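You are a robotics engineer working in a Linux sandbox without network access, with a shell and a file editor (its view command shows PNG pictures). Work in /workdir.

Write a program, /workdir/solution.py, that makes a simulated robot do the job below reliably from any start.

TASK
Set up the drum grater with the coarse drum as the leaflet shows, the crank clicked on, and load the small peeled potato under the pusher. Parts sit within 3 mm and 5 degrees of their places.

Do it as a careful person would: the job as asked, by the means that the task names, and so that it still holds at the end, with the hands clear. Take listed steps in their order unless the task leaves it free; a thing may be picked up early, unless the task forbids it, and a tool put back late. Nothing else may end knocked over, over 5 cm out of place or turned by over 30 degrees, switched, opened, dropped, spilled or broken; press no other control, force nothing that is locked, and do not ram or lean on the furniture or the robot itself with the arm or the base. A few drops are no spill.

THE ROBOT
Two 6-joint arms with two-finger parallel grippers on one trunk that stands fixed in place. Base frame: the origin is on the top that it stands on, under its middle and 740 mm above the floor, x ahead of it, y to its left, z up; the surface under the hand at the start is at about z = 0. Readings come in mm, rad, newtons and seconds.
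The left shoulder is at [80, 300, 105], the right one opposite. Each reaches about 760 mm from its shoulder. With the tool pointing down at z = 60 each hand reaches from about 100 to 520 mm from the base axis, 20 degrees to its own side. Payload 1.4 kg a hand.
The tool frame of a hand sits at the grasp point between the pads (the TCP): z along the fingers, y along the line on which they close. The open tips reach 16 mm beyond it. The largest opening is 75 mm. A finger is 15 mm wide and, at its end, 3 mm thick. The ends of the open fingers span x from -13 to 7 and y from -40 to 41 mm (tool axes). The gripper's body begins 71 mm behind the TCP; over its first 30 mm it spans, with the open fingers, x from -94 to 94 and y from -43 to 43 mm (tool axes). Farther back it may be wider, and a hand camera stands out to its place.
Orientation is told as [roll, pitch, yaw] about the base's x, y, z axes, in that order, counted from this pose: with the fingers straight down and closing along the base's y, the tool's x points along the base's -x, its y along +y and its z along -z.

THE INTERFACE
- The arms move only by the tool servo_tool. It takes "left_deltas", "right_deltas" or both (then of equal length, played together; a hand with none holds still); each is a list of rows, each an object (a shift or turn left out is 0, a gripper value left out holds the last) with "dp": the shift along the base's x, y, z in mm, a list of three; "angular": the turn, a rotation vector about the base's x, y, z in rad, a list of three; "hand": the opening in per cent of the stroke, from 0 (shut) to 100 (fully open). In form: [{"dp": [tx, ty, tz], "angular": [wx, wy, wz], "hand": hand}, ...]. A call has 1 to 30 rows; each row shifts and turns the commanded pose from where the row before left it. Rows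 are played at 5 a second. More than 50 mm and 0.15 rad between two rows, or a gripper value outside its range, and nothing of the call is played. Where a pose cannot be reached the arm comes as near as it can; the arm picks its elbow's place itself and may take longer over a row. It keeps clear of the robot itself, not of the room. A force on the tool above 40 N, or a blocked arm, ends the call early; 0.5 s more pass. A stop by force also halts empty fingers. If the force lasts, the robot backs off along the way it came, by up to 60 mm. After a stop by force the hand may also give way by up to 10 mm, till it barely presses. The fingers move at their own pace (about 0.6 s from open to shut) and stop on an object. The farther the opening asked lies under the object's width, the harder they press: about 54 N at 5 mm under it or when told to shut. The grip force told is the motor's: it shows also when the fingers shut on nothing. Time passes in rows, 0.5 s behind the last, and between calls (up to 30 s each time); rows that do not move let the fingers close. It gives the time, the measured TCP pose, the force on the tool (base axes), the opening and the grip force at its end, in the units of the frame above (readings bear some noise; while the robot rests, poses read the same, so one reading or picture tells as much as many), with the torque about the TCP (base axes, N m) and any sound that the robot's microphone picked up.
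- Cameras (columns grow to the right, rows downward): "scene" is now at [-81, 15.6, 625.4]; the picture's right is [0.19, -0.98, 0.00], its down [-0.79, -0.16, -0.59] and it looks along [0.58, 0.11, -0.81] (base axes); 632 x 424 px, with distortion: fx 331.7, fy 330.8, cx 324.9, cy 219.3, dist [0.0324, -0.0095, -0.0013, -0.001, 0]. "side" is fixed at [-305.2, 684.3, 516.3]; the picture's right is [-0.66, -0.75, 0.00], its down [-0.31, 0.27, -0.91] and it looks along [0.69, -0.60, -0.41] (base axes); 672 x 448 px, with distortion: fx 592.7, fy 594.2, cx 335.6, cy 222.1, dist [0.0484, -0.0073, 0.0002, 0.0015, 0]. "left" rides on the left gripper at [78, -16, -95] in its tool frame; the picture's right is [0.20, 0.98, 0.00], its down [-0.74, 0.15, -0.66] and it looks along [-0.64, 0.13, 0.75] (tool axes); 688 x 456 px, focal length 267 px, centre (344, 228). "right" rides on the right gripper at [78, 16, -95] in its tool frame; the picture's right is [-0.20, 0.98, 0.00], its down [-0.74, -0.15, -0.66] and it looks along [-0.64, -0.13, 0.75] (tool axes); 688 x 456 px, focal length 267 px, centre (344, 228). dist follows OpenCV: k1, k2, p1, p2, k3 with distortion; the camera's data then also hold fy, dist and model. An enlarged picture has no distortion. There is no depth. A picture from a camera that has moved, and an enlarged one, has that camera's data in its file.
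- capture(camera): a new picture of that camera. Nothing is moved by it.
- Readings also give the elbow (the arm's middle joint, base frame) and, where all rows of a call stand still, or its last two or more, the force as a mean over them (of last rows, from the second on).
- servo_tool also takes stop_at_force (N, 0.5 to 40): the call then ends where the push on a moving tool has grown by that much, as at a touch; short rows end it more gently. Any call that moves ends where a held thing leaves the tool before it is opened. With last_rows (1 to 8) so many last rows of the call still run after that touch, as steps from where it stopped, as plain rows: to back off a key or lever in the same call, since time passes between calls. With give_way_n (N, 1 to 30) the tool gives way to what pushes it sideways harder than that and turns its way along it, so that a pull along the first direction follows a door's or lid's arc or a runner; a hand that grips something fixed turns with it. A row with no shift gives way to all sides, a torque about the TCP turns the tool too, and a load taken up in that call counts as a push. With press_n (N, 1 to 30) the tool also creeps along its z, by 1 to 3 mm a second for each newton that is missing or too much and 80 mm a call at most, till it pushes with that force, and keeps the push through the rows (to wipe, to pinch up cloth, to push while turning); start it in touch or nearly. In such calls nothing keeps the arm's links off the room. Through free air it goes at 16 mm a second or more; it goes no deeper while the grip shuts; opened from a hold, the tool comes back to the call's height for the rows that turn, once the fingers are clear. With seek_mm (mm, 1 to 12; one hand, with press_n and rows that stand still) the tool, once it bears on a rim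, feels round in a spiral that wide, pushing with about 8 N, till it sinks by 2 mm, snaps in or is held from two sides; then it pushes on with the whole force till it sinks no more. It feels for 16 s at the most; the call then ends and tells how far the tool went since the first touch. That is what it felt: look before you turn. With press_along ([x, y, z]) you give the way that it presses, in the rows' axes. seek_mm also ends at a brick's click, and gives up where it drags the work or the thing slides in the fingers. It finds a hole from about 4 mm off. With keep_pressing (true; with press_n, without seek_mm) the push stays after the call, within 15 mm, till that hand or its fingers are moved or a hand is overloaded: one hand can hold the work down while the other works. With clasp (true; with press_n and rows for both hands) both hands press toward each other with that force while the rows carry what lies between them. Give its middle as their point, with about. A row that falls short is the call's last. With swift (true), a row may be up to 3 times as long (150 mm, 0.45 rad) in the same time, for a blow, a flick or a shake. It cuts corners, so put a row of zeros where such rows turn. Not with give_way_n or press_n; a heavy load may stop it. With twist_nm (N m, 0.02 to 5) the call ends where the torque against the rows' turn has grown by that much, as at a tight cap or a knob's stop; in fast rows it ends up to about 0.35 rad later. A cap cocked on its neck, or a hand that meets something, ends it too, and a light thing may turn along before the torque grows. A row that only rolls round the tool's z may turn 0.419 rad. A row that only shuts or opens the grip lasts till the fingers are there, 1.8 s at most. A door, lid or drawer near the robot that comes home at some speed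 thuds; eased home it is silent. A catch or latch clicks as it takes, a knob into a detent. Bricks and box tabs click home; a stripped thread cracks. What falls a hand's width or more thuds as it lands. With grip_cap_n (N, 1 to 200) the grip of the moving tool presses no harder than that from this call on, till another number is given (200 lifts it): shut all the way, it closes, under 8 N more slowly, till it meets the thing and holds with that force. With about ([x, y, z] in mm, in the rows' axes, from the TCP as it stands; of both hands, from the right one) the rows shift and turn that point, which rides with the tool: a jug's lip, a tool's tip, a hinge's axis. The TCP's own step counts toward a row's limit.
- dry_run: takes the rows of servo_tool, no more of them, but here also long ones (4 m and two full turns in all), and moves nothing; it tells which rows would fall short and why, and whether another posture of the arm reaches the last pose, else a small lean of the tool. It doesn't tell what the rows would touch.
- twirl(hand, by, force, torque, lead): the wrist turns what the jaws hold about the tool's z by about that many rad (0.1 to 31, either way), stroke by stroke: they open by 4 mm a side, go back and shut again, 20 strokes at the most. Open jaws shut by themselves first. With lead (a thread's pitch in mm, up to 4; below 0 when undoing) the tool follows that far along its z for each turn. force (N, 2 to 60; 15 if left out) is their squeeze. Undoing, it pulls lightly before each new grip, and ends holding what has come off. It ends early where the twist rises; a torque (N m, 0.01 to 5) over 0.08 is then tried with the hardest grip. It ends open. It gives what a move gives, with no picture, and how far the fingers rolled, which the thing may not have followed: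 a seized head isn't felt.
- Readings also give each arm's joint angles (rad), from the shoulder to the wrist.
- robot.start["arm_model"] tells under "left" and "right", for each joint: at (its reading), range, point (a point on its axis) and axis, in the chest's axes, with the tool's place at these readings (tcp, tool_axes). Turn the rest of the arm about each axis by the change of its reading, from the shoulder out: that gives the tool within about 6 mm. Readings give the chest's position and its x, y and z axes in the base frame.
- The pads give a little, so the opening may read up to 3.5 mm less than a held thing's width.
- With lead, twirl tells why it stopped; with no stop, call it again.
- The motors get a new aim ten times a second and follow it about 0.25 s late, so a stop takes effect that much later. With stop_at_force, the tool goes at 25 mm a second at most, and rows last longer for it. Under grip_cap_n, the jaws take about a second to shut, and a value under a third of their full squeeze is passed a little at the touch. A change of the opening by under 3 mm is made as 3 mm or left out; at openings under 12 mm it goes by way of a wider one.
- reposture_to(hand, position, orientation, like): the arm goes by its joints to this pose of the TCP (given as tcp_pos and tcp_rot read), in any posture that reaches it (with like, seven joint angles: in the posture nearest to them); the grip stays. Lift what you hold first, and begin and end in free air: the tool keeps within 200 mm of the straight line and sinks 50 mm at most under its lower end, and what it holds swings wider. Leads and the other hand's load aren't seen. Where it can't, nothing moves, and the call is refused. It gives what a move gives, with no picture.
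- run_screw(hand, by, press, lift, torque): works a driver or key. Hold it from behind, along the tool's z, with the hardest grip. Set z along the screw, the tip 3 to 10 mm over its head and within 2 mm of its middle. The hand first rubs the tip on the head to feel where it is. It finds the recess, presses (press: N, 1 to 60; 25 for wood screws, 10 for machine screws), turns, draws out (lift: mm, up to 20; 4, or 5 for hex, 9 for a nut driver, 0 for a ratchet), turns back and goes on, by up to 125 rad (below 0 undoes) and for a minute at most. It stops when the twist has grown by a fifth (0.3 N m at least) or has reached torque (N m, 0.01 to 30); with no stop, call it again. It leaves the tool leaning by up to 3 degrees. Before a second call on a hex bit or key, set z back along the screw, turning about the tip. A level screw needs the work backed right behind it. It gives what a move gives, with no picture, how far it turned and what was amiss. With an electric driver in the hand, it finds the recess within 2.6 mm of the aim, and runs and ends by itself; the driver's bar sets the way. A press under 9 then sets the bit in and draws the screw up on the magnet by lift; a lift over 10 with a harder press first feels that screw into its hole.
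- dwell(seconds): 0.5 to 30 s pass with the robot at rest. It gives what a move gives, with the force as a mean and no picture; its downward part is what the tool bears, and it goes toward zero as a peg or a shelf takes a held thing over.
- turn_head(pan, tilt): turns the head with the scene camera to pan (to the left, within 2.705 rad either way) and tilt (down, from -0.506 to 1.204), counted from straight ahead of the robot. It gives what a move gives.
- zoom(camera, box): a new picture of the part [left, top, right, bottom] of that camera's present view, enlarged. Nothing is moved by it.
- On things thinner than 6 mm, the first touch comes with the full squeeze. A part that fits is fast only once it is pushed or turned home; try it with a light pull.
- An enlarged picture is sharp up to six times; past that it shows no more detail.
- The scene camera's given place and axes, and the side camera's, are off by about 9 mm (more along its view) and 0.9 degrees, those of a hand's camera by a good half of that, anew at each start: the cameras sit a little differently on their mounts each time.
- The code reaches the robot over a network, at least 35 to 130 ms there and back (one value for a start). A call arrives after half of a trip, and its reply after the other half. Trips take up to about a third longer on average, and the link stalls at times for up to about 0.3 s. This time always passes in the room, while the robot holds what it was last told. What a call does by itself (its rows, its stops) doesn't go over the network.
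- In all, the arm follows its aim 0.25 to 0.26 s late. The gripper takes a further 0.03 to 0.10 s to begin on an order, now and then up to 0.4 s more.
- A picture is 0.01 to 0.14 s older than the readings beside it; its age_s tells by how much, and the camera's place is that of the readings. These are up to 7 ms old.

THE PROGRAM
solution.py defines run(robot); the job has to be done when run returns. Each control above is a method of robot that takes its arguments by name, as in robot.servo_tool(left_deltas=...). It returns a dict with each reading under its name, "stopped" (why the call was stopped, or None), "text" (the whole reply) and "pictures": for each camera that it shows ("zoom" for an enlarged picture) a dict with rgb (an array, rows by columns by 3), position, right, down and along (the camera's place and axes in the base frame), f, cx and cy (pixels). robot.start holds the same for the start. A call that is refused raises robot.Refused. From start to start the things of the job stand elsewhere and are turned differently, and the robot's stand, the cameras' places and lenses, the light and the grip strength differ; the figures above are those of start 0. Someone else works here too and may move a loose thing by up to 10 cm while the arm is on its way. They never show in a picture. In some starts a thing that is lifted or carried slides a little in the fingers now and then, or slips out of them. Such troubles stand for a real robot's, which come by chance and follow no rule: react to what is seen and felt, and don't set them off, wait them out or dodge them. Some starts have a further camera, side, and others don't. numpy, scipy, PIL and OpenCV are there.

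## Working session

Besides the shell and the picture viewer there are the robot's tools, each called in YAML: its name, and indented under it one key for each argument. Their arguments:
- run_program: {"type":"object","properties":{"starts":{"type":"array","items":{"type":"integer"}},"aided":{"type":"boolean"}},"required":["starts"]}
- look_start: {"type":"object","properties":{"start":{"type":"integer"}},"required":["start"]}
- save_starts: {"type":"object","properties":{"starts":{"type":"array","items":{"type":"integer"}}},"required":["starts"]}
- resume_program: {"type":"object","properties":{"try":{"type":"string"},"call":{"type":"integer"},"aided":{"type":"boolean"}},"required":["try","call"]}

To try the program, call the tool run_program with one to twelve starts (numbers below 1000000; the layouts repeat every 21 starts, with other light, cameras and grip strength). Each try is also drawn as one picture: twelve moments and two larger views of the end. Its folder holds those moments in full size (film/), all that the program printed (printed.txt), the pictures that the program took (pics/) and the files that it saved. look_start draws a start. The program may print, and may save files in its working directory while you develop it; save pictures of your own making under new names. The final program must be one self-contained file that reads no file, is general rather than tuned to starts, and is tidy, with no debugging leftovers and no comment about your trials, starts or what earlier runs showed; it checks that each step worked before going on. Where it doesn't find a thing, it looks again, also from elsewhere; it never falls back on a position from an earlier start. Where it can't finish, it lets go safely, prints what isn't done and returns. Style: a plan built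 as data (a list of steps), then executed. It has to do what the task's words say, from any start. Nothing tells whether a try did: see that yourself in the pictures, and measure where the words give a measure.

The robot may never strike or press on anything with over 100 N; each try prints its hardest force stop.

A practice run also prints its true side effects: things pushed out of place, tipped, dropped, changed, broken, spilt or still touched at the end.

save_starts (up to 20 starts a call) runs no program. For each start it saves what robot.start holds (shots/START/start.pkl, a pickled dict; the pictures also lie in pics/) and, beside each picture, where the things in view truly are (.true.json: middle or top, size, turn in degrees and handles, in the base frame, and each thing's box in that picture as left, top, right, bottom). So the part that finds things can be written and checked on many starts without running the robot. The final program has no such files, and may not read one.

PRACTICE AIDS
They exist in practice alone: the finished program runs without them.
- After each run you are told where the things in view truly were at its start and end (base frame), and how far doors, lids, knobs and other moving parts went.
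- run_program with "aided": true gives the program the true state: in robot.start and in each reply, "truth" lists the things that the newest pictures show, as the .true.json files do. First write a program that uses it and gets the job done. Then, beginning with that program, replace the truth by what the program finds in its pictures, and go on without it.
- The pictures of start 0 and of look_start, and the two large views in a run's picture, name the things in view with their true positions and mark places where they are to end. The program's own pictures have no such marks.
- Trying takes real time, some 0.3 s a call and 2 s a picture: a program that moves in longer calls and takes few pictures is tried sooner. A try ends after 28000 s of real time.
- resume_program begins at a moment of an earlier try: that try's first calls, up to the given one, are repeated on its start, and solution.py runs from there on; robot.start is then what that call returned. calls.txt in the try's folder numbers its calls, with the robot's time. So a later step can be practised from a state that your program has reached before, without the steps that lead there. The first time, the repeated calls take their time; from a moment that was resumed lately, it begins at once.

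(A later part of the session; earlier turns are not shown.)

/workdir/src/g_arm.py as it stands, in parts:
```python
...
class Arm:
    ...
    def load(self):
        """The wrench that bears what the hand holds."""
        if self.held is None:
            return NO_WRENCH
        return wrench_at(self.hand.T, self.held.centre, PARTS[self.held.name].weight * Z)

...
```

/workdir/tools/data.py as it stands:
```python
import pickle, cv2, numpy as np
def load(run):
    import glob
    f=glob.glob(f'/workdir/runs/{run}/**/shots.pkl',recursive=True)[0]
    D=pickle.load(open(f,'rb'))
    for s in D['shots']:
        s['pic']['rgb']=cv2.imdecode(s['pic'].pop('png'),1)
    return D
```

run_program:
  starts: [0,1,2,24,4,5,6,28,8,9,10,11]
  aided: true

```text
start 0: the program ran to its end; ended at 9 s after 13 calls; force stops 0; side effects: none; picture: runs/013_start0/film.png
truly, at the start (base frame, mm): drum grater base middle [289.0, 38.0, 52.0], turned 10.0 degrees; small steel bowl middle [406.0, 346.0, 35.0], turned -90.0 degrees; grater housing middle [433.0, -146.0, 88.0], turned -128.0 degrees; locking pin middle [282.0, -155.0, 31.0], turned -79.0 degrees; coarse grating drum middle [303.0, 216.0, 41.0], turned 91.0 degrees; small peeled potato middle [190.0, 336.0, 20.0], turned 83.0 degrees; potato pusher middle [398.0, -300.0, 47.0], turned -83.0 degrees; grater crank middle [315.0, -275.0, 21.0], turned 7.0 degrees; fine grating drum middle [408.0, 216.0, 41.0], turned 91.0 degrees; drum board middle [358.0, 274.0, 12.0], turned -90.0 degrees; housing board middle [361.0, -211.0, 13.0], turned -83.0 degrees; drum grater leaflet middle [602.0, 294.0, 133.0], turned -93.0 degrees; sev press leaflet middle [607.0, -173.0, 133.0], turned -90.0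 degrees; orange napkin middle [324.0, 519.0, 17.0], its own corners [[425.0, 587.0, 1.0], [378.0, 512.0, 1.0], [258.0, 430.0, 1.0], [213.0, 533.0, 1.0]], 28% lying open
truly, at the end (base frame, mm): drum grater base middle [289.0, 38.0, 52.0], turned 10.0 degrees; small steel bowl middle [406.0, 346.0, 35.0], turned -90.0 degrees; grater housing middle [433.0, -146.0, 88.0], turned -128.0 degrees; locking pin middle [282.0, -155.0, 31.0], turned -79.0 degrees; coarse grating drum middle [303.0, 216.0, 41.0], turned 91.0 degrees; small peeled potato middle [190.0, 336.0, 20.0], turned 83.0 degrees; potato pusher middle [398.0, -300.0, 47.0], turned -83.0 degrees; grater crank middle [315.0, -275.0, 21.0], turned 7.0 degrees; orange napkin middle [324.0, 519.0, 17.0], its own corners [[425.0, 587.0, 1.0], [378.0, 512.0, 1.0], [258.0, 430.0, 1.0], [213.0, 533.0, 1.0]], 28% lying open
[array([ 0.001, -0.005, -0.   ,  0.001,  0.008, -0.002]), array([ 0.005, -0.002,  0.005, -0.001, -0.018,  0.004])]

start 1: the program ran to its end; ended at 9 s after 13 calls; force stops 0; side effects: none; picture: runs/013_start1/film.png
truly, at the start (base frame, mm): drum grater base middle [211.0, -136.0, 52.0], turned -21.0 degrees; small steel bowl middle [356.0, 196.0, 35.0], turned -90.0 degrees; grater housing middle [375.0, -325.0, 88.0], turned -78.0 degrees; locking pin middle [231.0, -310.0, 31.0], turned -88.0 degrees; coarse grating drum middle [253.0, 66.0, 41.0], turned 90.0 degrees; small peeled potato middle [173.0, 69.0, 23.0], turned -172.0 degrees; potato pusher middle [354.0, -474.0, 47.0], turned -118.0 degrees; grater crank middle [244.0, -433.0, 21.0], turned -2.0 degrees; orange napkin middle [274.0, 369.0, 17.0], its own corners [[375.0, 437.0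, 1.0], [328.0, 362.0, 1.0], [208.0, 280.0, 1.0], [163.0, 383.0, 1.0]], 28% lying open; drum grater leaflet middle [549.0, 140.0, 133.0], turned -89.0 degrees; drum board middle [308.0, 124.0, 12.0], turned -90.0 degrees; fine grating drum middle [358.0, 66.0, 41.0], turned 90.0 degrees; housing board middle [300.0, -376.0, 13.0], turned -92.0 degrees
truly, at the end (base frame, mm): drum grater base middle [211.0, -136.0, 52.0], turned -21.0 degrees; small steel bowl middle [356.0, 196.0, 35.0], turned -90.0 degrees; grater housing middle [375.0, -325.0, 88.0], turned -78.0 degrees; locking pin middle [231.0, -310.0, 31.0], turned -88.0 degrees; coarse grating drum middle [253.0, 66.0, 41.0], turned 90.0 degrees; small peeled potato middle [173.0, 69.0, 23.0], turned -172.0 degrees; potato pusher middle [354.0, -474.0, 47.0], turned -118.0 degrees; grater crank middle [244.0, -433.0, 21.0], turned -2.0 degrees; housing board middle [300.0, -376.0, 13.0], turned -92.0 degrees; orange napkin middle [274.0, 369.0, 17.0], its own corners [[375.0, 437.0, 1.0], [328.0, 362.0, 1.0], [208.0, 280.0, 1.0], [163.0, 383.0, 1.0]], 28% lying open
[array([-0.002, -0.001,  0.004,  0.001,  0.007, -0.001]), array([ 0.   ,  0.004, -0.   ,  0.002,  0.003, -0.003])]

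start 2: the program ran to its end; ended at 10 s after 13 calls; force stops 0; side effects: none; picture: runs/013_start2/film.png
truly, at the start (base frame, mm): drum grater base middle [216.0, 25.0, 52.0], turned 21.0 degrees; small steel bowl middle [306.0, 346.0, 35.0], turned -90.0 degrees; grater housing middle [341.0, -181.0, 88.0], turned -57.0 degrees; locking pin middle [187.0, -165.0, 31.0], turned -87.0 degrees; coarse grating drum middle [203.0, 216.0, 41.0], turned 90.0 degrees; small peeled potato middle [196.0, 344.0, 31.0], turned -70.0 degrees; potato pusher middle [341.0, -385.0, 42.0], turned 131.0 degrees; grater crank middle [204.0, -288.0, 21.0], turned 0.0 degrees; drum grater leaflet middle [521.0, 268.0, 133.0], turned -91.0 degrees; fine grating drum middle [308.0, 216.0, 41.0], turned 90.0 degrees; sev press leaflet middle [507.0, -173.0, 133.0], turned -90.0 degrees; drum board middle [258.0, 274.0, 12.0], turned -90.0 degrees; housing board middle [258.0, -230.0, 13.0], turned -90.0 degrees; orange napkin middle [224.0, 519.0, 17.0], its own corners [[325.0, 587.0, 1.0], [278.0, 512.0, 1.0], [158.0, 430.0, 1.0], [113.0, 533.0, 1.0]], 28% lying open
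truly, at the end (base frame, mm): drum grater base middle [216.0, 25.0, 52.0], turned 21.0 degrees; small steel bowl middle [306.0, 346.0, 35.0], turned -90.0 degrees; grater housing middle [341.0, -181.0, 88.0], turned -57.0 degrees; locking pin middle [187.0, -165.0, 31.0], turned -87.0 degrees; coarse grating drum middle [203.0, 216.0, 41.0], turned 90.0 degrees; small peeled potato middle [196.0, 344.0, 31.0], turned -70.0 degrees; potato pusher middle [341.0, -385.0, 42.0], turned 131.0 degrees; grater crank middle [204.0, -288.0, 21.0], turned 0.0 degrees; orange napkin middle [224.0, 519.0, 17.0], its own corners [[325.0, 587.0, 1.0], [278.0, 512.0, 1.0], [158.0, 430.0, 1.0], [113.0, 533.0, 1.0]], 28% lying open; drum board middle [258.0, 274.0, 12.0], turned -90.0 degrees
[array([-0.004, -0.001,  0.004,  0.004,  0.01 , -0.007]), array([ 0.002,  0.002,  0.002,  0.002, -0.024,  0.002])]

start 24: the program ran to its end; ended at 9 s after 13 calls; force stops 0; side effects: none; picture: runs/013_start24/film.png
truly, at the start (base frame, mm): drum grater base middle [236.0, -127.0, 52.0], turned -90.0 degrees; small steel bowl middle [359.0, 184.0, 34.0], turned -92.0 degrees; grater housing middle [387.0, -318.0, 88.0], turned -65.0 degrees; locking pin middle [235.0, -300.0, 31.0], turned -86.0 degrees; coarse grating drum middle [250.0, 60.0, 41.0], turned 42.0 degrees; small peeled potato middle [232.0, 169.0, 31.0], turned 48.0 degrees; potato pusher middle [397.0, -460.0, 47.0], turned -10.0 degrees; grater crank middle [254.0, -423.0, 21.0], turned 1.0 degrees; orange napkin middle [274.0, 369.0, 17.0], its own corners [[375.0, 436.0, 1.0], [328.0, 362.0, 1.0], [208.0, 280.0, 1.0], [163.0, 383.0, 1.0]], 28% lying open; drum grater leaflet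 middle [556.0, 135.0, 133.0], turned -87.0 degrees; drum board middle [308.0, 115.0, 12.0], turned -92.0 degrees; fine grating drum middle [355.0, 55.0, 41.0], turned 42.0 degrees; housing board middle [307.0, -364.0, 13.0], turned -89.0 degrees
truly, at the end (base frame, mm): drum grater base middle [236.0, -127.0, 52.0], turned -90.0 degrees; small steel bowl middle [359.0, 184.0, 34.0], turned -92.0 degrees; grater housing middle [387.0, -318.0, 88.0], turned -65.0 degrees; locking pin middle [235.0, -300.0, 31.0], turned -86.0 degrees; coarse grating drum middle [250.0, 60.0, 41.0], turned 42.0 degrees; small peeled potato middle [232.0, 169.0, 31.0], turned 48.0 degrees; potato pusher middle [397.0, -460.0, 47.0], turned -10.0 degrees; grater crank middle [254.0, -423.0, 21.0], turned 1.0 degrees; orange napkin middle [274.0, 369.0, 17.0], its own corners [[375.0, 436.0, 1.0], [328.0, 362.0, 1.0], [208.0, 280.0, 1.0], [163.0, 383.0, 1.0]], 28% lying open; housing board middle [307.0, -364.0, 13.0], turned -89.0 degrees
[array([-0.003,  0.003,  0.003, -0.   ,  0.009, -0.001]), array([ 0.001, -0.004,  0.011, -0.003,  0.003, -0.002])]

start 4: the program ran to its end; ended at 9 s after 13 calls; force stops 0; side effects: none; picture: runs/013_start4/film.png
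truly, at the start (base frame, mm): drum grater base middle [367.0, 35.0, 52.0], turned -25.0 degrees; small steel bowl middle [389.0, 344.0, 35.0], turned -89.0 degrees; grater housing middle [418.0, -161.0, 88.0], turned 37.0 degrees; locking pin middle [286.0, -154.0, 31.0], turned -85.0 degrees; coarse grating drum middle [288.0, 213.0, 41.0], turned 91.0 degrees; small peeled potato middle [279.0, 340.0, 31.0], turned -69.0 degrees; potato pusher middle [414.0, -313.0, 47.0], turned 120.0 degrees; grater crank middle [306.0, -276.0, 21.0], turned 1.0 degrees; fine grating drum middle [393.0, 214.0, 41.0], turned 91.0 degrees; drum board middle [342.0, 271.0, 12.0], turned -89.0 degrees; housing board middle [359.0, -216.0, 13.0], turned -89.0 degrees; drum grater leaflet middle [613.0, 292.0, 133.0], turned -90.0 degrees; sev press leaflet middle [607.0, -173.0, 133.0], turned -90.0 degrees; orange napkin middle [324.0, 519.0, 17.0], its own corners [[425.0, 587.0, 1.0], [378.0, 512.0, 1.0], [258.0, 431.0, 1.0], [213.0, 533.0, 1.0]], 28% lying open
truly, at the end (base frame, mm): drum grater base middle [367.0, 35.0, 52.0], turned -25.0 degrees; small steel bowl middle [389.0, 344.0, 35.0], turned -89.0 degrees; grater housing middle [418.0, -161.0, 88.0], turned 37.0 degrees; locking pin middle [286.0, -154.0, 31.0], turned -85.0 degrees; coarse grating drum middle [288.0, 213.0, 41.0], turned 91.0 degrees; small peeled potato middle [279.0, 340.0, 31.0], turned -69.0 degrees; potato pusher middle [414.0, -313.0, 47.0], turned 120.0 degrees; grater crank middle [306.0, -276.0, 21.0], turned 1.0 degrees; orange napkin middle [324.0, 519.0, 17.0], its own corners [[425.0, 587.0, 1.0], [378.0, 512.0, 1.0], [258.0, 431.0, 1.0], [213.0, 533.0, 1.0]], 28% lying open
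[array([-0.008,  0.005, -0.004,  0.007,  0.01 , -0.007]), array([ 0.003, -0.007,  0.011,  0.   , -0.011,  0.006])]

start 5: the program ran to its end; ended at 10 s after 13 calls; force stops 0; side effects: none; picture: runs/013_start5/film.png
truly, at the start (base frame, mm): drum grater base middle [255.0, -127.0, 52.0], turned -95.0 degrees; small steel bowl middle [356.0, 196.0, 35.0], turned -90.0 degrees; grater housing middle [340.0, -342.0, 88.0], turned 136.0 degrees; locking pin middle [237.0, -315.0, 31.0], turned -87.0 degrees; coarse grating drum middle [253.0, 66.0, 41.0], turned 90.0 degrees; small peeled potato middle [201.0, 166.0, 31.0], turned 178.0 degrees; potato pusher middle [216.0, -534.0, 42.0], turned 56.0 degrees; grater crank middle [254.0, -438.0, 21.0], turned 0.0 degrees; orange napkin middle [274.0, 369.0, 17.0], its own corners [[375.0, 437.0, 1.0], [328.0, 362.0, 1.0], [208.0, 280.0, 1.0], [163.0, 383.0, 1.0]], 28% lying open; sev press leaflet middle [557.0, -323.0, 133.0], turned -90.0 degrees; housing board middle [308.0, -380.0, 13.0], turned -90.0 degrees; drum grater leaflet middle [562.0, 147.0, 133.0], turned -94.0 degrees; drum board middle [308.0, 124.0, 12.0], turned -90.0 degrees; fine grating drum middle [358.0, 66.0, 41.0], turned 90.0 degrees
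truly, at the end (base frame, mm): drum grater base middle [255.0, -127.0, 52.0], turned -95.0 degrees; small steel bowl middle [356.0, 196.0, 35.0], turned -90.0 degrees; grater housing middle [340.0, -342.0, 88.0], turned 136.0 degrees; locking pin middle [237.0, -315.0, 31.0], turned -87.0 degrees; coarse grating drum middle [253.0, 66.0, 41.0], turned 90.0 degrees; small peeled potato middle [201.0, 166.0, 31.0], turned 178.0 degrees; potato pusher middle [216.0, -534.0, 42.0], turned 56.0 degrees; grater crank middle [254.0, -438.0, 21.0], turned 0.0 degrees; orange napkin middle [274.0, 369.0, 17.0], its own corners [[375.0, 437.0, 1.0], [328.0, 362.0, 1.0], [208.0, 280.0, 1.0], [163.0, 383.0, 1.0]], 28% lying open; housing board middle [308.0, -380.0, 13.0], turned -90.0 degrees
[array([-0.001, -0.005,  0.007,  0.002,  0.007,  0.013]), array([ 0.002, -0.   , -0.002,  0.007, -0.019,  0.002])]

start 6: the program ran to its end; ended at 10 s after 13 calls; force stops 0; side effects: none; picture: runs/013_start6/film.png
truly, at the start (base frame, mm): drum grater base middle [280.0, -124.0, 52.0], turned -87.0 degrees; small steel bowl middle [356.0, 196.0, 35.0], turned -90.0 degrees; grater housing middle [414.0, -216.0, 31.0], turned 15.0 degrees; locking pin middle [232.0, -330.0, 31.0], turned -88.0 degrees; coarse grating drum middle [253.0, 66.0, 41.0], turned 90.0 degrees; small peeled potato middle [163.0, 200.0, 21.0], turned 114.0 degrees; potato pusher middle [388.0, -474.0, 47.0], turned 162.0 degrees; grater crank middle [247.0, -453.0, 21.0], turned -1.0 degrees; orange napkin middle [274.0, 369.0, 17.0], its own corners [[375.0, 437.0, 1.0], [328.0, 362.0, 1.0], [208.0, 280.0, 1.0], [163.0, 383.0, 1.0]], 28% lying open; sev press leaflet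 middle [584.0, -326.0, 133.0], turned -90.0 degrees; housing board middle [302.0, -396.0, 13.0], turned -91.0 degrees; drum grater leaflet middle [558.0, 183.0, 133.0], turned -87.0 degrees; drum board middle [308.0, 124.0, 12.0], turned -90.0 degrees; fine grating drum middle [358.0, 66.0, 41.0], turned 90.0 degrees
truly, at the end (base frame, mm): drum grater base middle [280.0, -124.0, 52.0], turned -87.0 degrees; small steel bowl middle [356.0, 196.0, 35.0], turned -90.0 degrees; grater housing middle [414.0, -216.0, 31.0], turned 15.0 degrees; locking pin middle [232.0, -330.0, 31.0], turned -88.0 degrees; coarse grating drum middle [253.0, 66.0, 41.0], turned 90.0 degrees; small peeled potato middle [163.0, 200.0, 21.0], turned 114.0 degrees; potato pusher middle [388.0, -474.0, 47.0], turned 162.0 degrees; grater crank middle [247.0, -453.0, 21.0], turned -1.0 degrees; housing board middle [302.0, -396.0, 13.0], turned -91.0 degrees; orange napkin middle [274.0, 369.0, 17.0], its own corners [[375.0, 437.0, 1.0], [328.0, 362.0, 1.0], [208.0, 280.0, 1.0], [163.0, 383.0, 1.0]], 28% lying open
[array([-0.01 , -0.002, -0.009,  0.005,  0.024, -0.008]), array([-0.002,  0.003, -0.007,  0.007, -0.006, -0.019])]

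start 28: the program ran to its end; ended at 10 s after 13 calls; force stops 0; side effects: none; picture: runs/013_start28/film.png
truly, at the start (base frame, mm): drum grater base middle [278.0, -137.0, 52.0], turned -85.0 degrees; small steel bowl middle [348.0, 187.0, 35.0], turned -93.0 degrees; grater housing middle [372.0, -312.0, 88.0], turned 92.0 degrees; locking pin middle [248.0, -330.0, 31.0], turned -86.0 degrees; coarse grating drum middle [239.0, 63.0, 41.0], turned 88.0 degrees; small peeled potato middle [193.0, 194.0, 31.0], turned -108.0 degrees; potato pusher middle [355.0, -462.0, 47.0], turned 12.0 degrees; grater crank middle [265.0, -452.0, 21.0], turned 0.0 degrees; orange napkin middle [274.0, 369.0, 17.0], its own corners [[375.0, 437.0, 1.0], [328.0, 362.0, 1.0], [208.0, 281.0, 1.0], [163.0, 383.0, 1.0]], 28% lying open; drum grater leaflet middle [531.0, 157.0, 133.0], turned -91.0 degrees; sev press leaflet middle [557.0, -323.0, 133.0], turned -90.0 degrees; housing board middle [319.0, -394.0, 13.0], turned -90.0 degrees; drum board middle [296.0, 118.0, 12.0], turned -93.0 degrees; fine grating drum middle [344.0, 58.0, 41.0], turned 88.0 degrees
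truly, at the end (base frame, mm): drum grater base middle [278.0, -137.0, 52.0], turned -85.0 degrees; small steel bowl middle [348.0, 187.0, 35.0], turned -93.0 degrees; grater housing middle [372.0, -312.0, 88.0], turned 92.0 degrees; locking pin middle [248.0, -330.0, 31.0], turned -86.0 degrees; coarse grating drum middle [239.0, 63.0, 41.0], turned 88.0 degrees; small peeled potato middle [193.0, 194.0, 31.0], turned -108.0 degrees; potato pusher middle [355.0, -462.0, 47.0], turned 12.0 degrees; grater crank middle [265.0, -452.0, 21.0], turned 0.0 degrees; orange napkin middle [274.0, 369.0, 17.0], its own corners [[375.0, 437.0, 1.0], [328.0, 362.0, 1.0], [208.0, 281.0, 1.0], [163.0, 383.0, 1.0]], 28% lying open; housing board middle [319.0, -394.0, 13.0], turned -90.0 degrees
[array([ 0.   , -0.002,  0.009, -0.001,  0.008,  0.014]), array([ 0.001,  0.006, -0.002,  0.008, -0.007,  0.   ])]

start 8: the program ran to its end; ended at 10 s after 13 calls; force stops 0; side effects: none; picture: runs/013_start8/film.png
truly, at the start (base frame, mm): drum grater base middle [250.0, -138.0, 52.0], turned -86.0 degrees; small steel bowl middle [359.0, 184.0, 34.0], turned -91.0 degrees; grater housing middle [408.0, -125.0, 41.0], turned 121.0 degrees; locking pin middle [231.0, -318.0, 31.0], turned -88.0 degrees; coarse grating drum middle [253.0, 57.0, 41.0], turned 46.0 degrees; small peeled potato middle [171.0, 210.0, 20.0], turned 20.0 degrees; potato pusher middle [397.0, -537.0, 42.0], turned 14.0 degrees; grater crank middle [244.0, -441.0, 21.0], turned -2.0 degrees; sev press leaflet middle [557.0, -323.0, 133.0], turned -90.0 degrees; orange napkin middle [274.0, 369.0, 17.0], its own corners [[375.0, 436.0, 1.0], [328.0, 362.0, 1.0], [208.0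, 280.0, 1.0], [163.0, 383.0, 1.0]], 28% lying open; housing board middle [300.0, -385.0, 13.0], turned -92.0 degrees; drum grater leaflet middle [557.0, 176.0, 133.0], turned -86.0 degrees; drum board middle [310.0, 114.0, 12.0], turned -91.0 degrees; fine grating drum middle [358.0, 55.0, 41.0], turned 46.0 degrees
truly, at the end (base frame, mm): drum grater base middle [250.0, -138.0, 52.0], turned -86.0 degrees; small steel bowl middle [359.0, 184.0, 34.0], turned -91.0 degrees; grater housing middle [408.0, -125.0, 41.0], turned 121.0 degrees; locking pin middle [231.0, -318.0, 31.0], turned -88.0 degrees; coarse grating drum middle [253.0, 57.0, 41.0], turned 46.0 degrees; small peeled potato middle [171.0, 210.0, 20.0], turned 20.0 degrees; potato pusher middle [397.0, -537.0, 42.0], turned 14.0 degrees; grater crank middle [244.0, -441.0, 21.0], turned -2.0 degrees; housing board middle [300.0, -385.0, 13.0], turned -92.0 degrees; orange napkin middle [274.0, 369.0, 17.0], its own corners [[375.0, 436.0, 1.0], [328.0, 362.0, 1.0], [208.0, 280.0, 1.0], [163.0, 383.0, 1.0]], 28% lying open
[array([ 0.004, -0.   ,  0.004,  0.002,  0.007,  0.004]), array([ 0.003,  0.005,  0.002,  0.001, -0.005, -0.016])]

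start 9: the program ran to its end; ended at 9 s after 13 calls; force stops 0; side effects: none; picture: runs/013_start9/film.png
truly, at the start (base frame, mm): drum grater base middle [337.0, 54.0, 52.0], turned 166.0 degrees; small steel bowl middle [406.0, 346.0, 35.0], turned -90.0 degrees; grater housing middle [429.0, -149.0, 88.0], turned -89.0 degrees; locking pin middle [286.0, -159.0, 31.0], turned -86.0 degrees; coarse grating drum middle [303.0, 216.0, 41.0], turned 90.0 degrees; small peeled potato middle [296.0, 344.0, 31.0], turned -70.0 degrees; potato pusher middle [452.0, -276.0, 47.0], turned 57.0 degrees; grater crank middle [304.0, -281.0, 21.0], turned 1.0 degrees; fine grating drum middle [408.0, 216.0, 41.0], turned 90.0 degrees; drum board middle [358.0, 274.0, 12.0], turned -90.0 degrees; housing board middle [358.0, -223.0, 13.0], turned -89.0 degrees; drum grater leaflet middle [616.0, 283.0, 133.0], turned -86.0 degrees; sev press leaflet middle [607.0, -173.0, 133.0], turned -90.0 degrees; orange napkin middle [324.0, 519.0, 17.0], its own corners [[425.0, 587.0, 1.0], [378.0, 512.0, 1.0], [258.0, 430.0, 1.0], [213.0, 533.0, 1.0]], 28% lying open
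truly, at the end (base frame, mm): drum grater base middle [337.0, 54.0, 52.0], turned 166.0 degrees; small steel bowl middle [406.0, 346.0, 35.0], turned -90.0 degrees; grater housing middle [429.0, -149.0, 88.0], turned -89.0 degrees; locking pin middle [286.0, -159.0, 31.0], turned -86.0 degrees; coarse grating drum middle [303.0, 216.0, 41.0], turned 90.0 degrees; small peeled potato middle [296.0, 344.0, 31.0], turned -70.0 degrees; potato pusher middle [452.0, -276.0, 47.0], turned 57.0 degrees; grater crank middle [304.0, -281.0, 21.0], turned 1.0 degrees; orange napkin middle [324.0, 519.0, 17.0], its own corners [[425.0, 586.0, 1.0], [378.0, 512.0, 1.0], [258.0, 430.0, 1.0], [213.0, 533.0, 1.0]], 28% lying open
[array([ 0.001, -0.002,  0.002,  0.   ,  0.005,  0.   ]), array([ 0.001,  0.   , -0.001,  0.003, -0.011, -0.016])]

start 10: the program ran to its end; ended at 9 s after 13 calls; force stops 0; side effects: none; picture: runs/013_start10/film.png
truly, at the start (base frame, mm): drum grater base middle [367.0, 24.0, 52.0], turned 176.0 degrees; small steel bowl middle [406.0, 346.0, 35.0], turned -90.0 degrees; grater housing middle [425.0, -147.0, 88.0], turned -90.0 degrees; locking pin middle [282.0, -155.0, 31.0], turned -87.0 degrees; coarse grating drum middle [303.0, 216.0, 41.0], turned 90.0 degrees; small peeled potato middle [220.0, 276.0, 21.0], turned -175.0 degrees; potato pusher middle [448.0, -320.0, 47.0], turned 58.0 degrees; grater crank middle [298.0, -277.0, 21.0], turned 0.0 degrees; fine grating drum middle [408.0, 216.0, 41.0], turned 90.0 degrees; drum board middle [358.0, 274.0, 12.0], turned -90.0 degrees; housing board middle [353.0, -220.0, 13.0], turned -90.0 degrees; drum grater leaflet middle [615.0, 327.0, 133.0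], turned -86.0 degrees; sev press leaflet middle [607.0, -173.0, 133.0], turned -90.0 degrees; orange napkin middle [324.0, 519.0, 17.0], its own corners [[425.0, 587.0, 1.0], [378.0, 512.0, 1.0], [258.0, 430.0, 1.0], [213.0, 533.0, 1.0]], 28% lying open
truly, at the end (base frame, mm): drum grater base middle [367.0, 24.0, 52.0], turned 176.0 degrees; small steel bowl middle [406.0, 346.0, 35.0], turned -90.0 degrees; grater housing middle [425.0, -147.0, 88.0], turned -90.0 degrees; locking pin middle [282.0, -155.0, 31.0], turned -87.0 degrees; coarse grating drum middle [303.0, 216.0, 41.0], turned 90.0 degrees; small peeled potato middle [220.0, 276.0, 21.0], turned -175.0 degrees; potato pusher middle [448.0, -320.0, 47.0], turned 58.0 degrees; grater crank middle [298.0, -277.0, 21.0], turned 0.0 degrees; orange napkin middle [324.0, 519.0, 17.0], its own corners [[425.0, 587.0, 1.0], [378.0, 512.0, 1.0], [258.0, 430.0, 1.0], [213.0, 533.0, 1.0]], 28% lying open
[array([-0.001, -0.004,  0.003,  0.001,  0.004,  0.001]), array([ 0.001,  0.   ,  0.004,  0.002, -0.018,  0.002])]

start 11: the program ran to its end; ended at 9 s after 13 calls; force stops 0; side effects: none; picture: runs/013_start11/film.png
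truly, at the start (base frame, mm): drum grater base middle [334.0, 36.0, 52.0], turned 14.0 degrees; small steel bowl middle [406.0, 346.0, 35.0], turned -90.0 degrees; grater housing middle [442.0, -195.0, 88.0], turned -133.0 degrees; locking pin middle [286.0, -152.0, 31.0], turned -89.0 degrees; coarse grating drum middle [303.0, 216.0, 41.0], turned 90.0 degrees; small peeled potato middle [224.0, 283.0, 22.0], turned -80.0 degrees; potato pusher middle [394.0, -324.0, 47.0], turned 169.0 degrees; grater crank middle [298.0, -275.0, 21.0], turned -2.0 degrees; fine grating drum middle [408.0, 216.0, 41.0], turned 90.0 degrees; drum board middle [358.0, 274.0, 12.0], turned -90.0 degrees; housing board middle [354.0, -219.0, 13.0], turned -92.0 degrees; drum grater leaflet middle [619.0, 309.0, 133.0], turned -91.0 degrees; sev press leaflet middle [607.0, -173.0, 133.0], turned -90.0 degrees; orange napkin middle [324.0, 519.0, 17.0], its own corners [[425.0, 587.0, 1.0], [378.0, 512.0, 1.0], [258.0, 430.0, 1.0], [213.0, 533.0, 1.0]], 28% lying open
truly, at the end (base frame, mm): drum grater base middle [334.0, 36.0, 52.0], turned 14.0 degrees; small steel bowl middle [406.0, 346.0, 35.0], turned -90.0 degrees; grater housing middle [442.0, -195.0, 88.0], turned -133.0 degrees; locking pin middle [286.0, -152.0, 31.0], turned -89.0 degrees; coarse grating drum middle [303.0, 216.0, 41.0], turned 90.0 degrees; small peeled potato middle [224.0, 283.0, 22.0], turned -80.0 degrees; potato pusher middle [394.0, -324.0, 47.0], turned 169.0 degrees; grater crank middle [298.0, -275.0, 21.0], turned -2.0 degrees; orange napkin middle [324.0, 519.0, 17.0], its own corners [[425.0, 587.0, 1.0], [378.0, 512.0, 1.0], [258.0, 430.0, 1.0], [213.0, 533.0, 1.0]], 28% lying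 open
[array([-0.007,  0.008, -0.01 ,  0.007,  0.01 , -0.003]), array([-0.005,  0.003,  0.001,  0.007, -0.011, -0.009])]
```

run_program:
  starts: [12,15,16,17]
  aided: true

```text
start 12: the program ran to its end; ended at 9 s after 13 calls; force stops 0; side effects: none; picture: runs/014_start12/film.png
truly, at the start (base frame, mm): drum grater base middle [256.0, -137.0, 52.0], turned -91.0 degrees; small steel bowl middle [354.0, 193.0, 34.0], turned -87.0 degrees; grater housing middle [380.0, -120.0, 41.0], turned -114.0 degrees; locking pin middle [235.0, -319.0, 31.0], turned -88.0 degrees; coarse grating drum middle [259.0, 58.0, 41.0], turned 48.0 degrees; small peeled potato middle [224.0, 163.0, 31.0], turned 126.0 degrees; potato pusher middle [340.0, -527.0, 44.0], turned 110.0 degrees; grater crank middle [250.0, -442.0, 21.0], turned -1.0 degrees; sev press leaflet middle [557.0, -323.0, 133.0], turned -90.0 degrees; orange napkin middle [274.0, 369.0, 17.0], its own corners [[375.0, 436.0, 1.0], [328.0, 362.0, 1.0], [208.0, 280.0, 1.0], [163.0, 383.0, 1.0]], 28% lying open; housing board middle [305.0, -384.0, 13.0], turned -91.0 degrees; drum grater leaflet middle [564.0, 140.0, 133.0], turned -90.0 degrees; drum board middle [310.0, 118.0, 12.0], turned -87.0 degrees; fine grating drum middle [364.0, 63.0, 41.0], turned 48.0 degrees
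truly, at the end (base frame, mm): drum grater base middle [256.0, -137.0, 52.0], turned -91.0 degrees; small steel bowl middle [354.0, 193.0, 34.0], turned -87.0 degrees; grater housing middle [380.0, -120.0, 41.0], turned -114.0 degrees; locking pin middle [235.0, -319.0, 31.0], turned -88.0 degrees; coarse grating drum middle [259.0, 58.0, 41.0], turned 48.0 degrees; small peeled potato middle [224.0, 163.0, 31.0], turned 126.0 degrees; potato pusher middle [340.0, -527.0, 44.0], turned 110.0 degrees; grater crank middle [250.0, -442.0, 21.0], turned -1.0 degrees; housing board middle [305.0, -384.0, 13.0], turned -91.0 degrees; orange napkin middle [274.0, 369.0, 17.0], its own corners [[375.0, 436.0, 1.0], [328.0, 362.0, 1.0], [208.0, 280.0, 1.0], [163.0, 383.0, 1.0]], 28% lying open
[array([-0.002,  0.007, -0.004,  0.005,  0.016, -0.005]), array([-0.002,  0.001,  0.004,  0.005, -0.004, -0.007])]

start 15: the program ran to its end; ended at 10 s after 13 calls; force stops 0; side effects: none; picture: runs/014_start15/film.png
truly, at the start (base frame, mm): drum grater base middle [242.0, -130.0, 52.0], turned -77.0 degrees; small steel bowl middle [356.0, 196.0, 35.0], turned -89.0 degrees; grater housing middle [373.0, -128.0, 41.0], turned -89.0 degrees; locking pin middle [240.0, -312.0, 31.0], turned -87.0 degrees; coarse grating drum middle [254.0, 65.0, 41.0], turned 91.0 degrees; small peeled potato middle [140.0, 76.0, 20.0], turned -95.0 degrees; potato pusher middle [408.0, -533.0, 41.0], turned 11.0 degrees; grater crank middle [256.0, -435.0, 21.0], turned -1.0 degrees; sev press leaflet middle [557.0, -323.0, 133.0], turned -90.0 degrees; housing board middle [310.0, -377.0, 13.0], turned -91.0 degrees; orange napkin middle [274.0, 369.0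, 17.0], its own corners [[375.0, 437.0, 1.0], [328.0, 362.0, 1.0], [208.0, 280.0, 1.0], [163.0, 383.0, 1.0]], 28% lying open; drum grater leaflet middle [558.0, 187.0, 133.0], turned -94.0 degrees; drum board middle [309.0, 123.0, 12.0], turned -89.0 degrees; fine grating drum middle [359.0, 66.0, 41.0], turned 91.0 degrees
truly, at the end (base frame, mm): drum grater base middle [242.0, -130.0, 52.0], turned -77.0 degrees; small steel bowl middle [356.0, 196.0, 35.0], turned -89.0 degrees; grater housing middle [373.0, -128.0, 41.0], turned -89.0 degrees; locking pin middle [240.0, -312.0, 31.0], turned -87.0 degrees; coarse grating drum middle [254.0, 65.0, 41.0], turned 91.0 degrees; small peeled potato middle [140.0, 76.0, 20.0], turned -95.0 degrees; potato pusher middle [408.0, -533.0, 41.0], turned 11.0 degrees; grater crank middle [256.0, -435.0, 21.0], turned -1.0 degrees; orange napkin middle [274.0, 369.0, 17.0], its own corners [[375.0, 437.0, 1.0], [328.0, 362.0, 1.0], [208.0, 280.0, 1.0], [163.0, 383.0, 1.0]], 28% lying open; housing board middle [310.0, -377.0, 13.0], turned -91.0 degrees
[array([ 0.   ,  0.002, -0.002,  0.003,  0.017, -0.002]), array([ 0.003, -0.   , -0.   ,  0.008, -0.01 ,  0.   ])]

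start 16: the program ran to its end; ended at 10 s after 13 calls; force stops 0; side effects: none; picture: runs/014_start16/film.png
truly, at the start (base frame, mm): drum grater base middle [268.0, -128.0, 52.0], turned -90.0 degrees; small steel bowl middle [337.0, 193.0, 35.0], turned -90.0 degrees; grater housing middle [388.0, -185.0, 78.0], turned -63.0 degrees; locking pin middle [237.0, -315.0, 31.0], turned -87.0 degrees; coarse grating drum middle [234.0, 64.0, 41.0], turned 90.0 degrees; small peeled potato middle [221.0, 182.0, 31.0], turned 32.0 degrees; potato pusher middle [405.0, -282.0, 47.0], turned 6.0 degrees; grater crank middle [254.0, -438.0, 21.0], turned 0.0 degrees; sev press leaflet middle [557.0, -323.0, 133.0], turned -90.0 degrees; housing board middle [308.0, -380.0, 13.0], turned -90.0 degrees; orange napkin middle [274.0, 369.0, 17.0], its own corners [[375.0, 437.0, 1.0], [328.0, 362.0, 1.0], [208.0, 282.0, 1.0], [163.0, 383.0, 1.0]], 28% lying open; drum grater leaflet middle [544.0, 161.0, 133.0], turned -91.0 degrees; drum board middle [289.0, 122.0, 12.0], turned -90.0 degrees; fine grating drum middle [339.0, 64.0, 41.0], turned 90.0 degrees
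truly, at the end (base frame, mm): drum grater base middle [268.0, -128.0, 52.0], turned -90.0 degrees; small steel bowl middle [337.0, 193.0, 35.0], turned -90.0 degrees; grater housing middle [388.0, -185.0, 78.0], turned -63.0 degrees; locking pin middle [237.0, -315.0, 31.0], turned -87.0 degrees; coarse grating drum middle [234.0, 64.0, 41.0], turned 90.0 degrees; small peeled potato middle [221.0, 182.0, 31.0], turned 32.0 degrees; potato pusher middle [405.0, -282.0, 47.0], turned 6.0 degrees; grater crank middle [254.0, -438.0, 21.0], turned 0.0 degrees; orange napkin middle [274.0, 369.0, 17.0], its own corners [[375.0, 437.0, 1.0], [328.0, 362.0, 1.0], [208.0, 282.0, 1.0], [163.0, 383.0, 1.0]], 28% lying open; housing board middle [308.0, -380.0, 13.0], turned -90.0 degrees
[array([ 0.002, -0.   , -0.002,  0.006,  0.002,  0.019]), array([ 0.003, -0.006,  0.013,  0.003, -0.009,  0.006])]

start 17: the program ran to its end; ended at 9 s after 13 calls; force stops 0; side effects: none; picture: runs/014_start17/film.png
truly, at the start (base frame, mm): drum grater base middle [244.0, 33.0, 52.0], turned -100.0 degrees; small steel bowl middle [406.0, 346.0, 35.0], turned -90.0 degrees; grater housing middle [437.0, -154.0, 88.0], turned -89.0 degrees; locking pin middle [294.0, -166.0, 31.0], turned -85.0 degrees; coarse grating drum middle [303.0, 216.0, 41.0], turned 90.0 degrees; small peeled potato middle [260.0, 344.0, 31.0], turned 137.0 degrees; potato pusher middle [439.0, -383.0, 42.0], turned -162.0 degrees; grater crank middle [314.0, -288.0, 21.0], turned 1.0 degrees; fine grating drum middle [408.0, 216.0, 41.0], turned 90.0 degrees; drum board middle [358.0, 274.0, 12.0], turned -90.0 degrees; housing board middle [367.0, -229.0, 13.0], turned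 -89.0 degrees; drum grater leaflet middle [604.0, 329.0, 133.0], turned -87.0 degrees; sev press leaflet middle [607.0, -173.0, 133.0], turned -90.0 degrees; orange napkin middle [324.0, 519.0, 17.0], its own corners [[425.0, 587.0, 1.0], [378.0, 512.0, 1.0], [258.0, 430.0, 1.0], [213.0, 533.0, 1.0]], 28% lying open
truly, at the end (base frame, mm): drum grater base middle [244.0, 33.0, 52.0], turned -100.0 degrees; small steel bowl middle [406.0, 346.0, 35.0], turned -90.0 degrees; grater housing middle [437.0, -154.0, 88.0], turned -89.0 degrees; locking pin middle [294.0, -166.0, 31.0], turned -85.0 degrees; coarse grating drum middle [303.0, 216.0, 41.0], turned 90.0 degrees; small peeled potato middle [260.0, 344.0, 31.0], turned 137.0 degrees; potato pusher middle [439.0, -383.0, 42.0], turned -162.0 degrees; grater crank middle [314.0, -288.0, 21.0], turned 1.0 degrees; orange napkin middle [324.0, 519.0, 17.0], its own corners [[425.0, 587.0, 1.0], [378.0, 512.0, 1.0], [258.0, 430.0, 1.0], [213.0, 533.0, 1.0]], 28% lying open
[array([-0.006, -0.005, -0.002,  0.002,  0.018, -0.004]), array([ 0.002, -0.001,  0.006, -0.001, -0.008, -0.003])]
```

```bash
cd /workdir
cd tools && python - <<'E'
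from data import load
import numpy as np, cv2
D=load('013_start8')
for s in D['shots'][2:6]: print({k:(np.round(v,2).tolist() if k not in('rgb','model','file') else np.shape(v)) for k,v in s['pic'].items()})
T=[s['pic'] for s in D['shots'] if s['tag']=='tile']; p=D['shots'][2]['pic']; H,W=p['rgb'].shape[:2]
f=3*p['f']; c=3*np.array([p['cx'],p['cy']]); M=np.zeros((3*H,3*W,3),np.uint8)
for t in T:
    k=f/t['f']; A=np.array([[k,0,c[0]-0.5-k*(t['cx']-0.5)],[0,k,c[1]-0.5-k*(t['cy']-0.5)]])
    cv2.warpAffine(t['rgb'],A,(3*W,3*H),M,cv2.INTER_LINEAR,cv2.BORDER_TRANSPARENT)
cv2.imwrite('../view/a.png',M[...,::-1])
print([ (n,t) for n,t in D['extra'].items() if 'leaflet' in n or 'housing' in n or 'pusher' in n])
E
```

```text
{'position': [-80.4, -7.8, 624.9], 'right': [-0.1, -1.0, 0.0], 'down': [-0.81, 0.08, -0.58], 'along': [0.58, -0.06, -0.81], 'f': 252.7, 'cx': 324.9, 'cy': 219.3, 'fy': 252.1, 'dist': [0.03, -0.01, -0.0, -0.0, 0.0], 'model': (), 'age_s': 0.02, 'rgb': (424, 632, 3)}
{'position': [-80.4, -7.8, 624.9], 'right': [-0.1, -1.0, 0.0], 'down': [-0.81, 0.08, -0.58], 'along': [0.58, -0.06, -0.81], 'f': 736.5, 'cx': 927.0, 'cy': 624.6, 'age_s': 0.04, 'rgb': (421, 632, 3)}
{'position': [-80.4, -7.8, 624.9], 'right': [-0.1, -1.0, 0.0], 'down': [-0.81, 0.08, -0.58], 'along': [0.58, -0.06, -0.81], 'f': 738.9, 'cx': 341.0, 'cy': 629.3, 'age_s': 0.03, 'rgb': (421, 632, 3)}
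{'position': [-80.4, -7.8, 624.9], 'right': [-0.1, -1.0, 0.0], 'down': [-0.81, 0.08, -0.58], 'along': [0.58, -0.06, -0.81], 'f': 736.1, 'cx': -248.3, 'cy': 625.8, 'age_s': 0.05, 'rgb': (421, 632, 3)}
[('grater housing', {'name': 'grater housing', 'centre': [408.0, -125.0, 41.0], 'size': [82.0, 62.0, 156.0], 'yaw': 121.0, 'tilt': 90, 'foot_top_z': [0.0, 82.0]}), ('potato pusher', {'name': 'potato pusher', 'centre': [397.0, -537.0, 42.0], 'size': [58.0, 54.0, 74.0], 'yaw': 14.0, 'tilt': 17, 'foot_top_z': [-1.0, 85.0]}), ('sev press leaflet', {'name': 'sev press leaflet', 'centre': [557.0, -323.0, 133.0], 'size': [420.0, 193.0, 265.0], 'yaw': -90.0, 'tilt': 0, 'foot_top_z': [0.0, 265.0]}), ('housing board', {'name': 'housing board', 'centre': [300.0, -385.0, 13.0], 'size': [250.0, 230.0, 26.0], 'yaw': -92.0, 'tilt': 0, 'foot_top_z': [0.0, 26.0]}), ('drum grater leaflet', {'name': 'drum grater leaflet', 'centre': [557.0, 176.0, 133.0], 'size': [420.0, 193.0, 265.0], 'yaw': -86.0, 'tilt': 0, 'foot_top_z': [0.0, 265.0]})]
```

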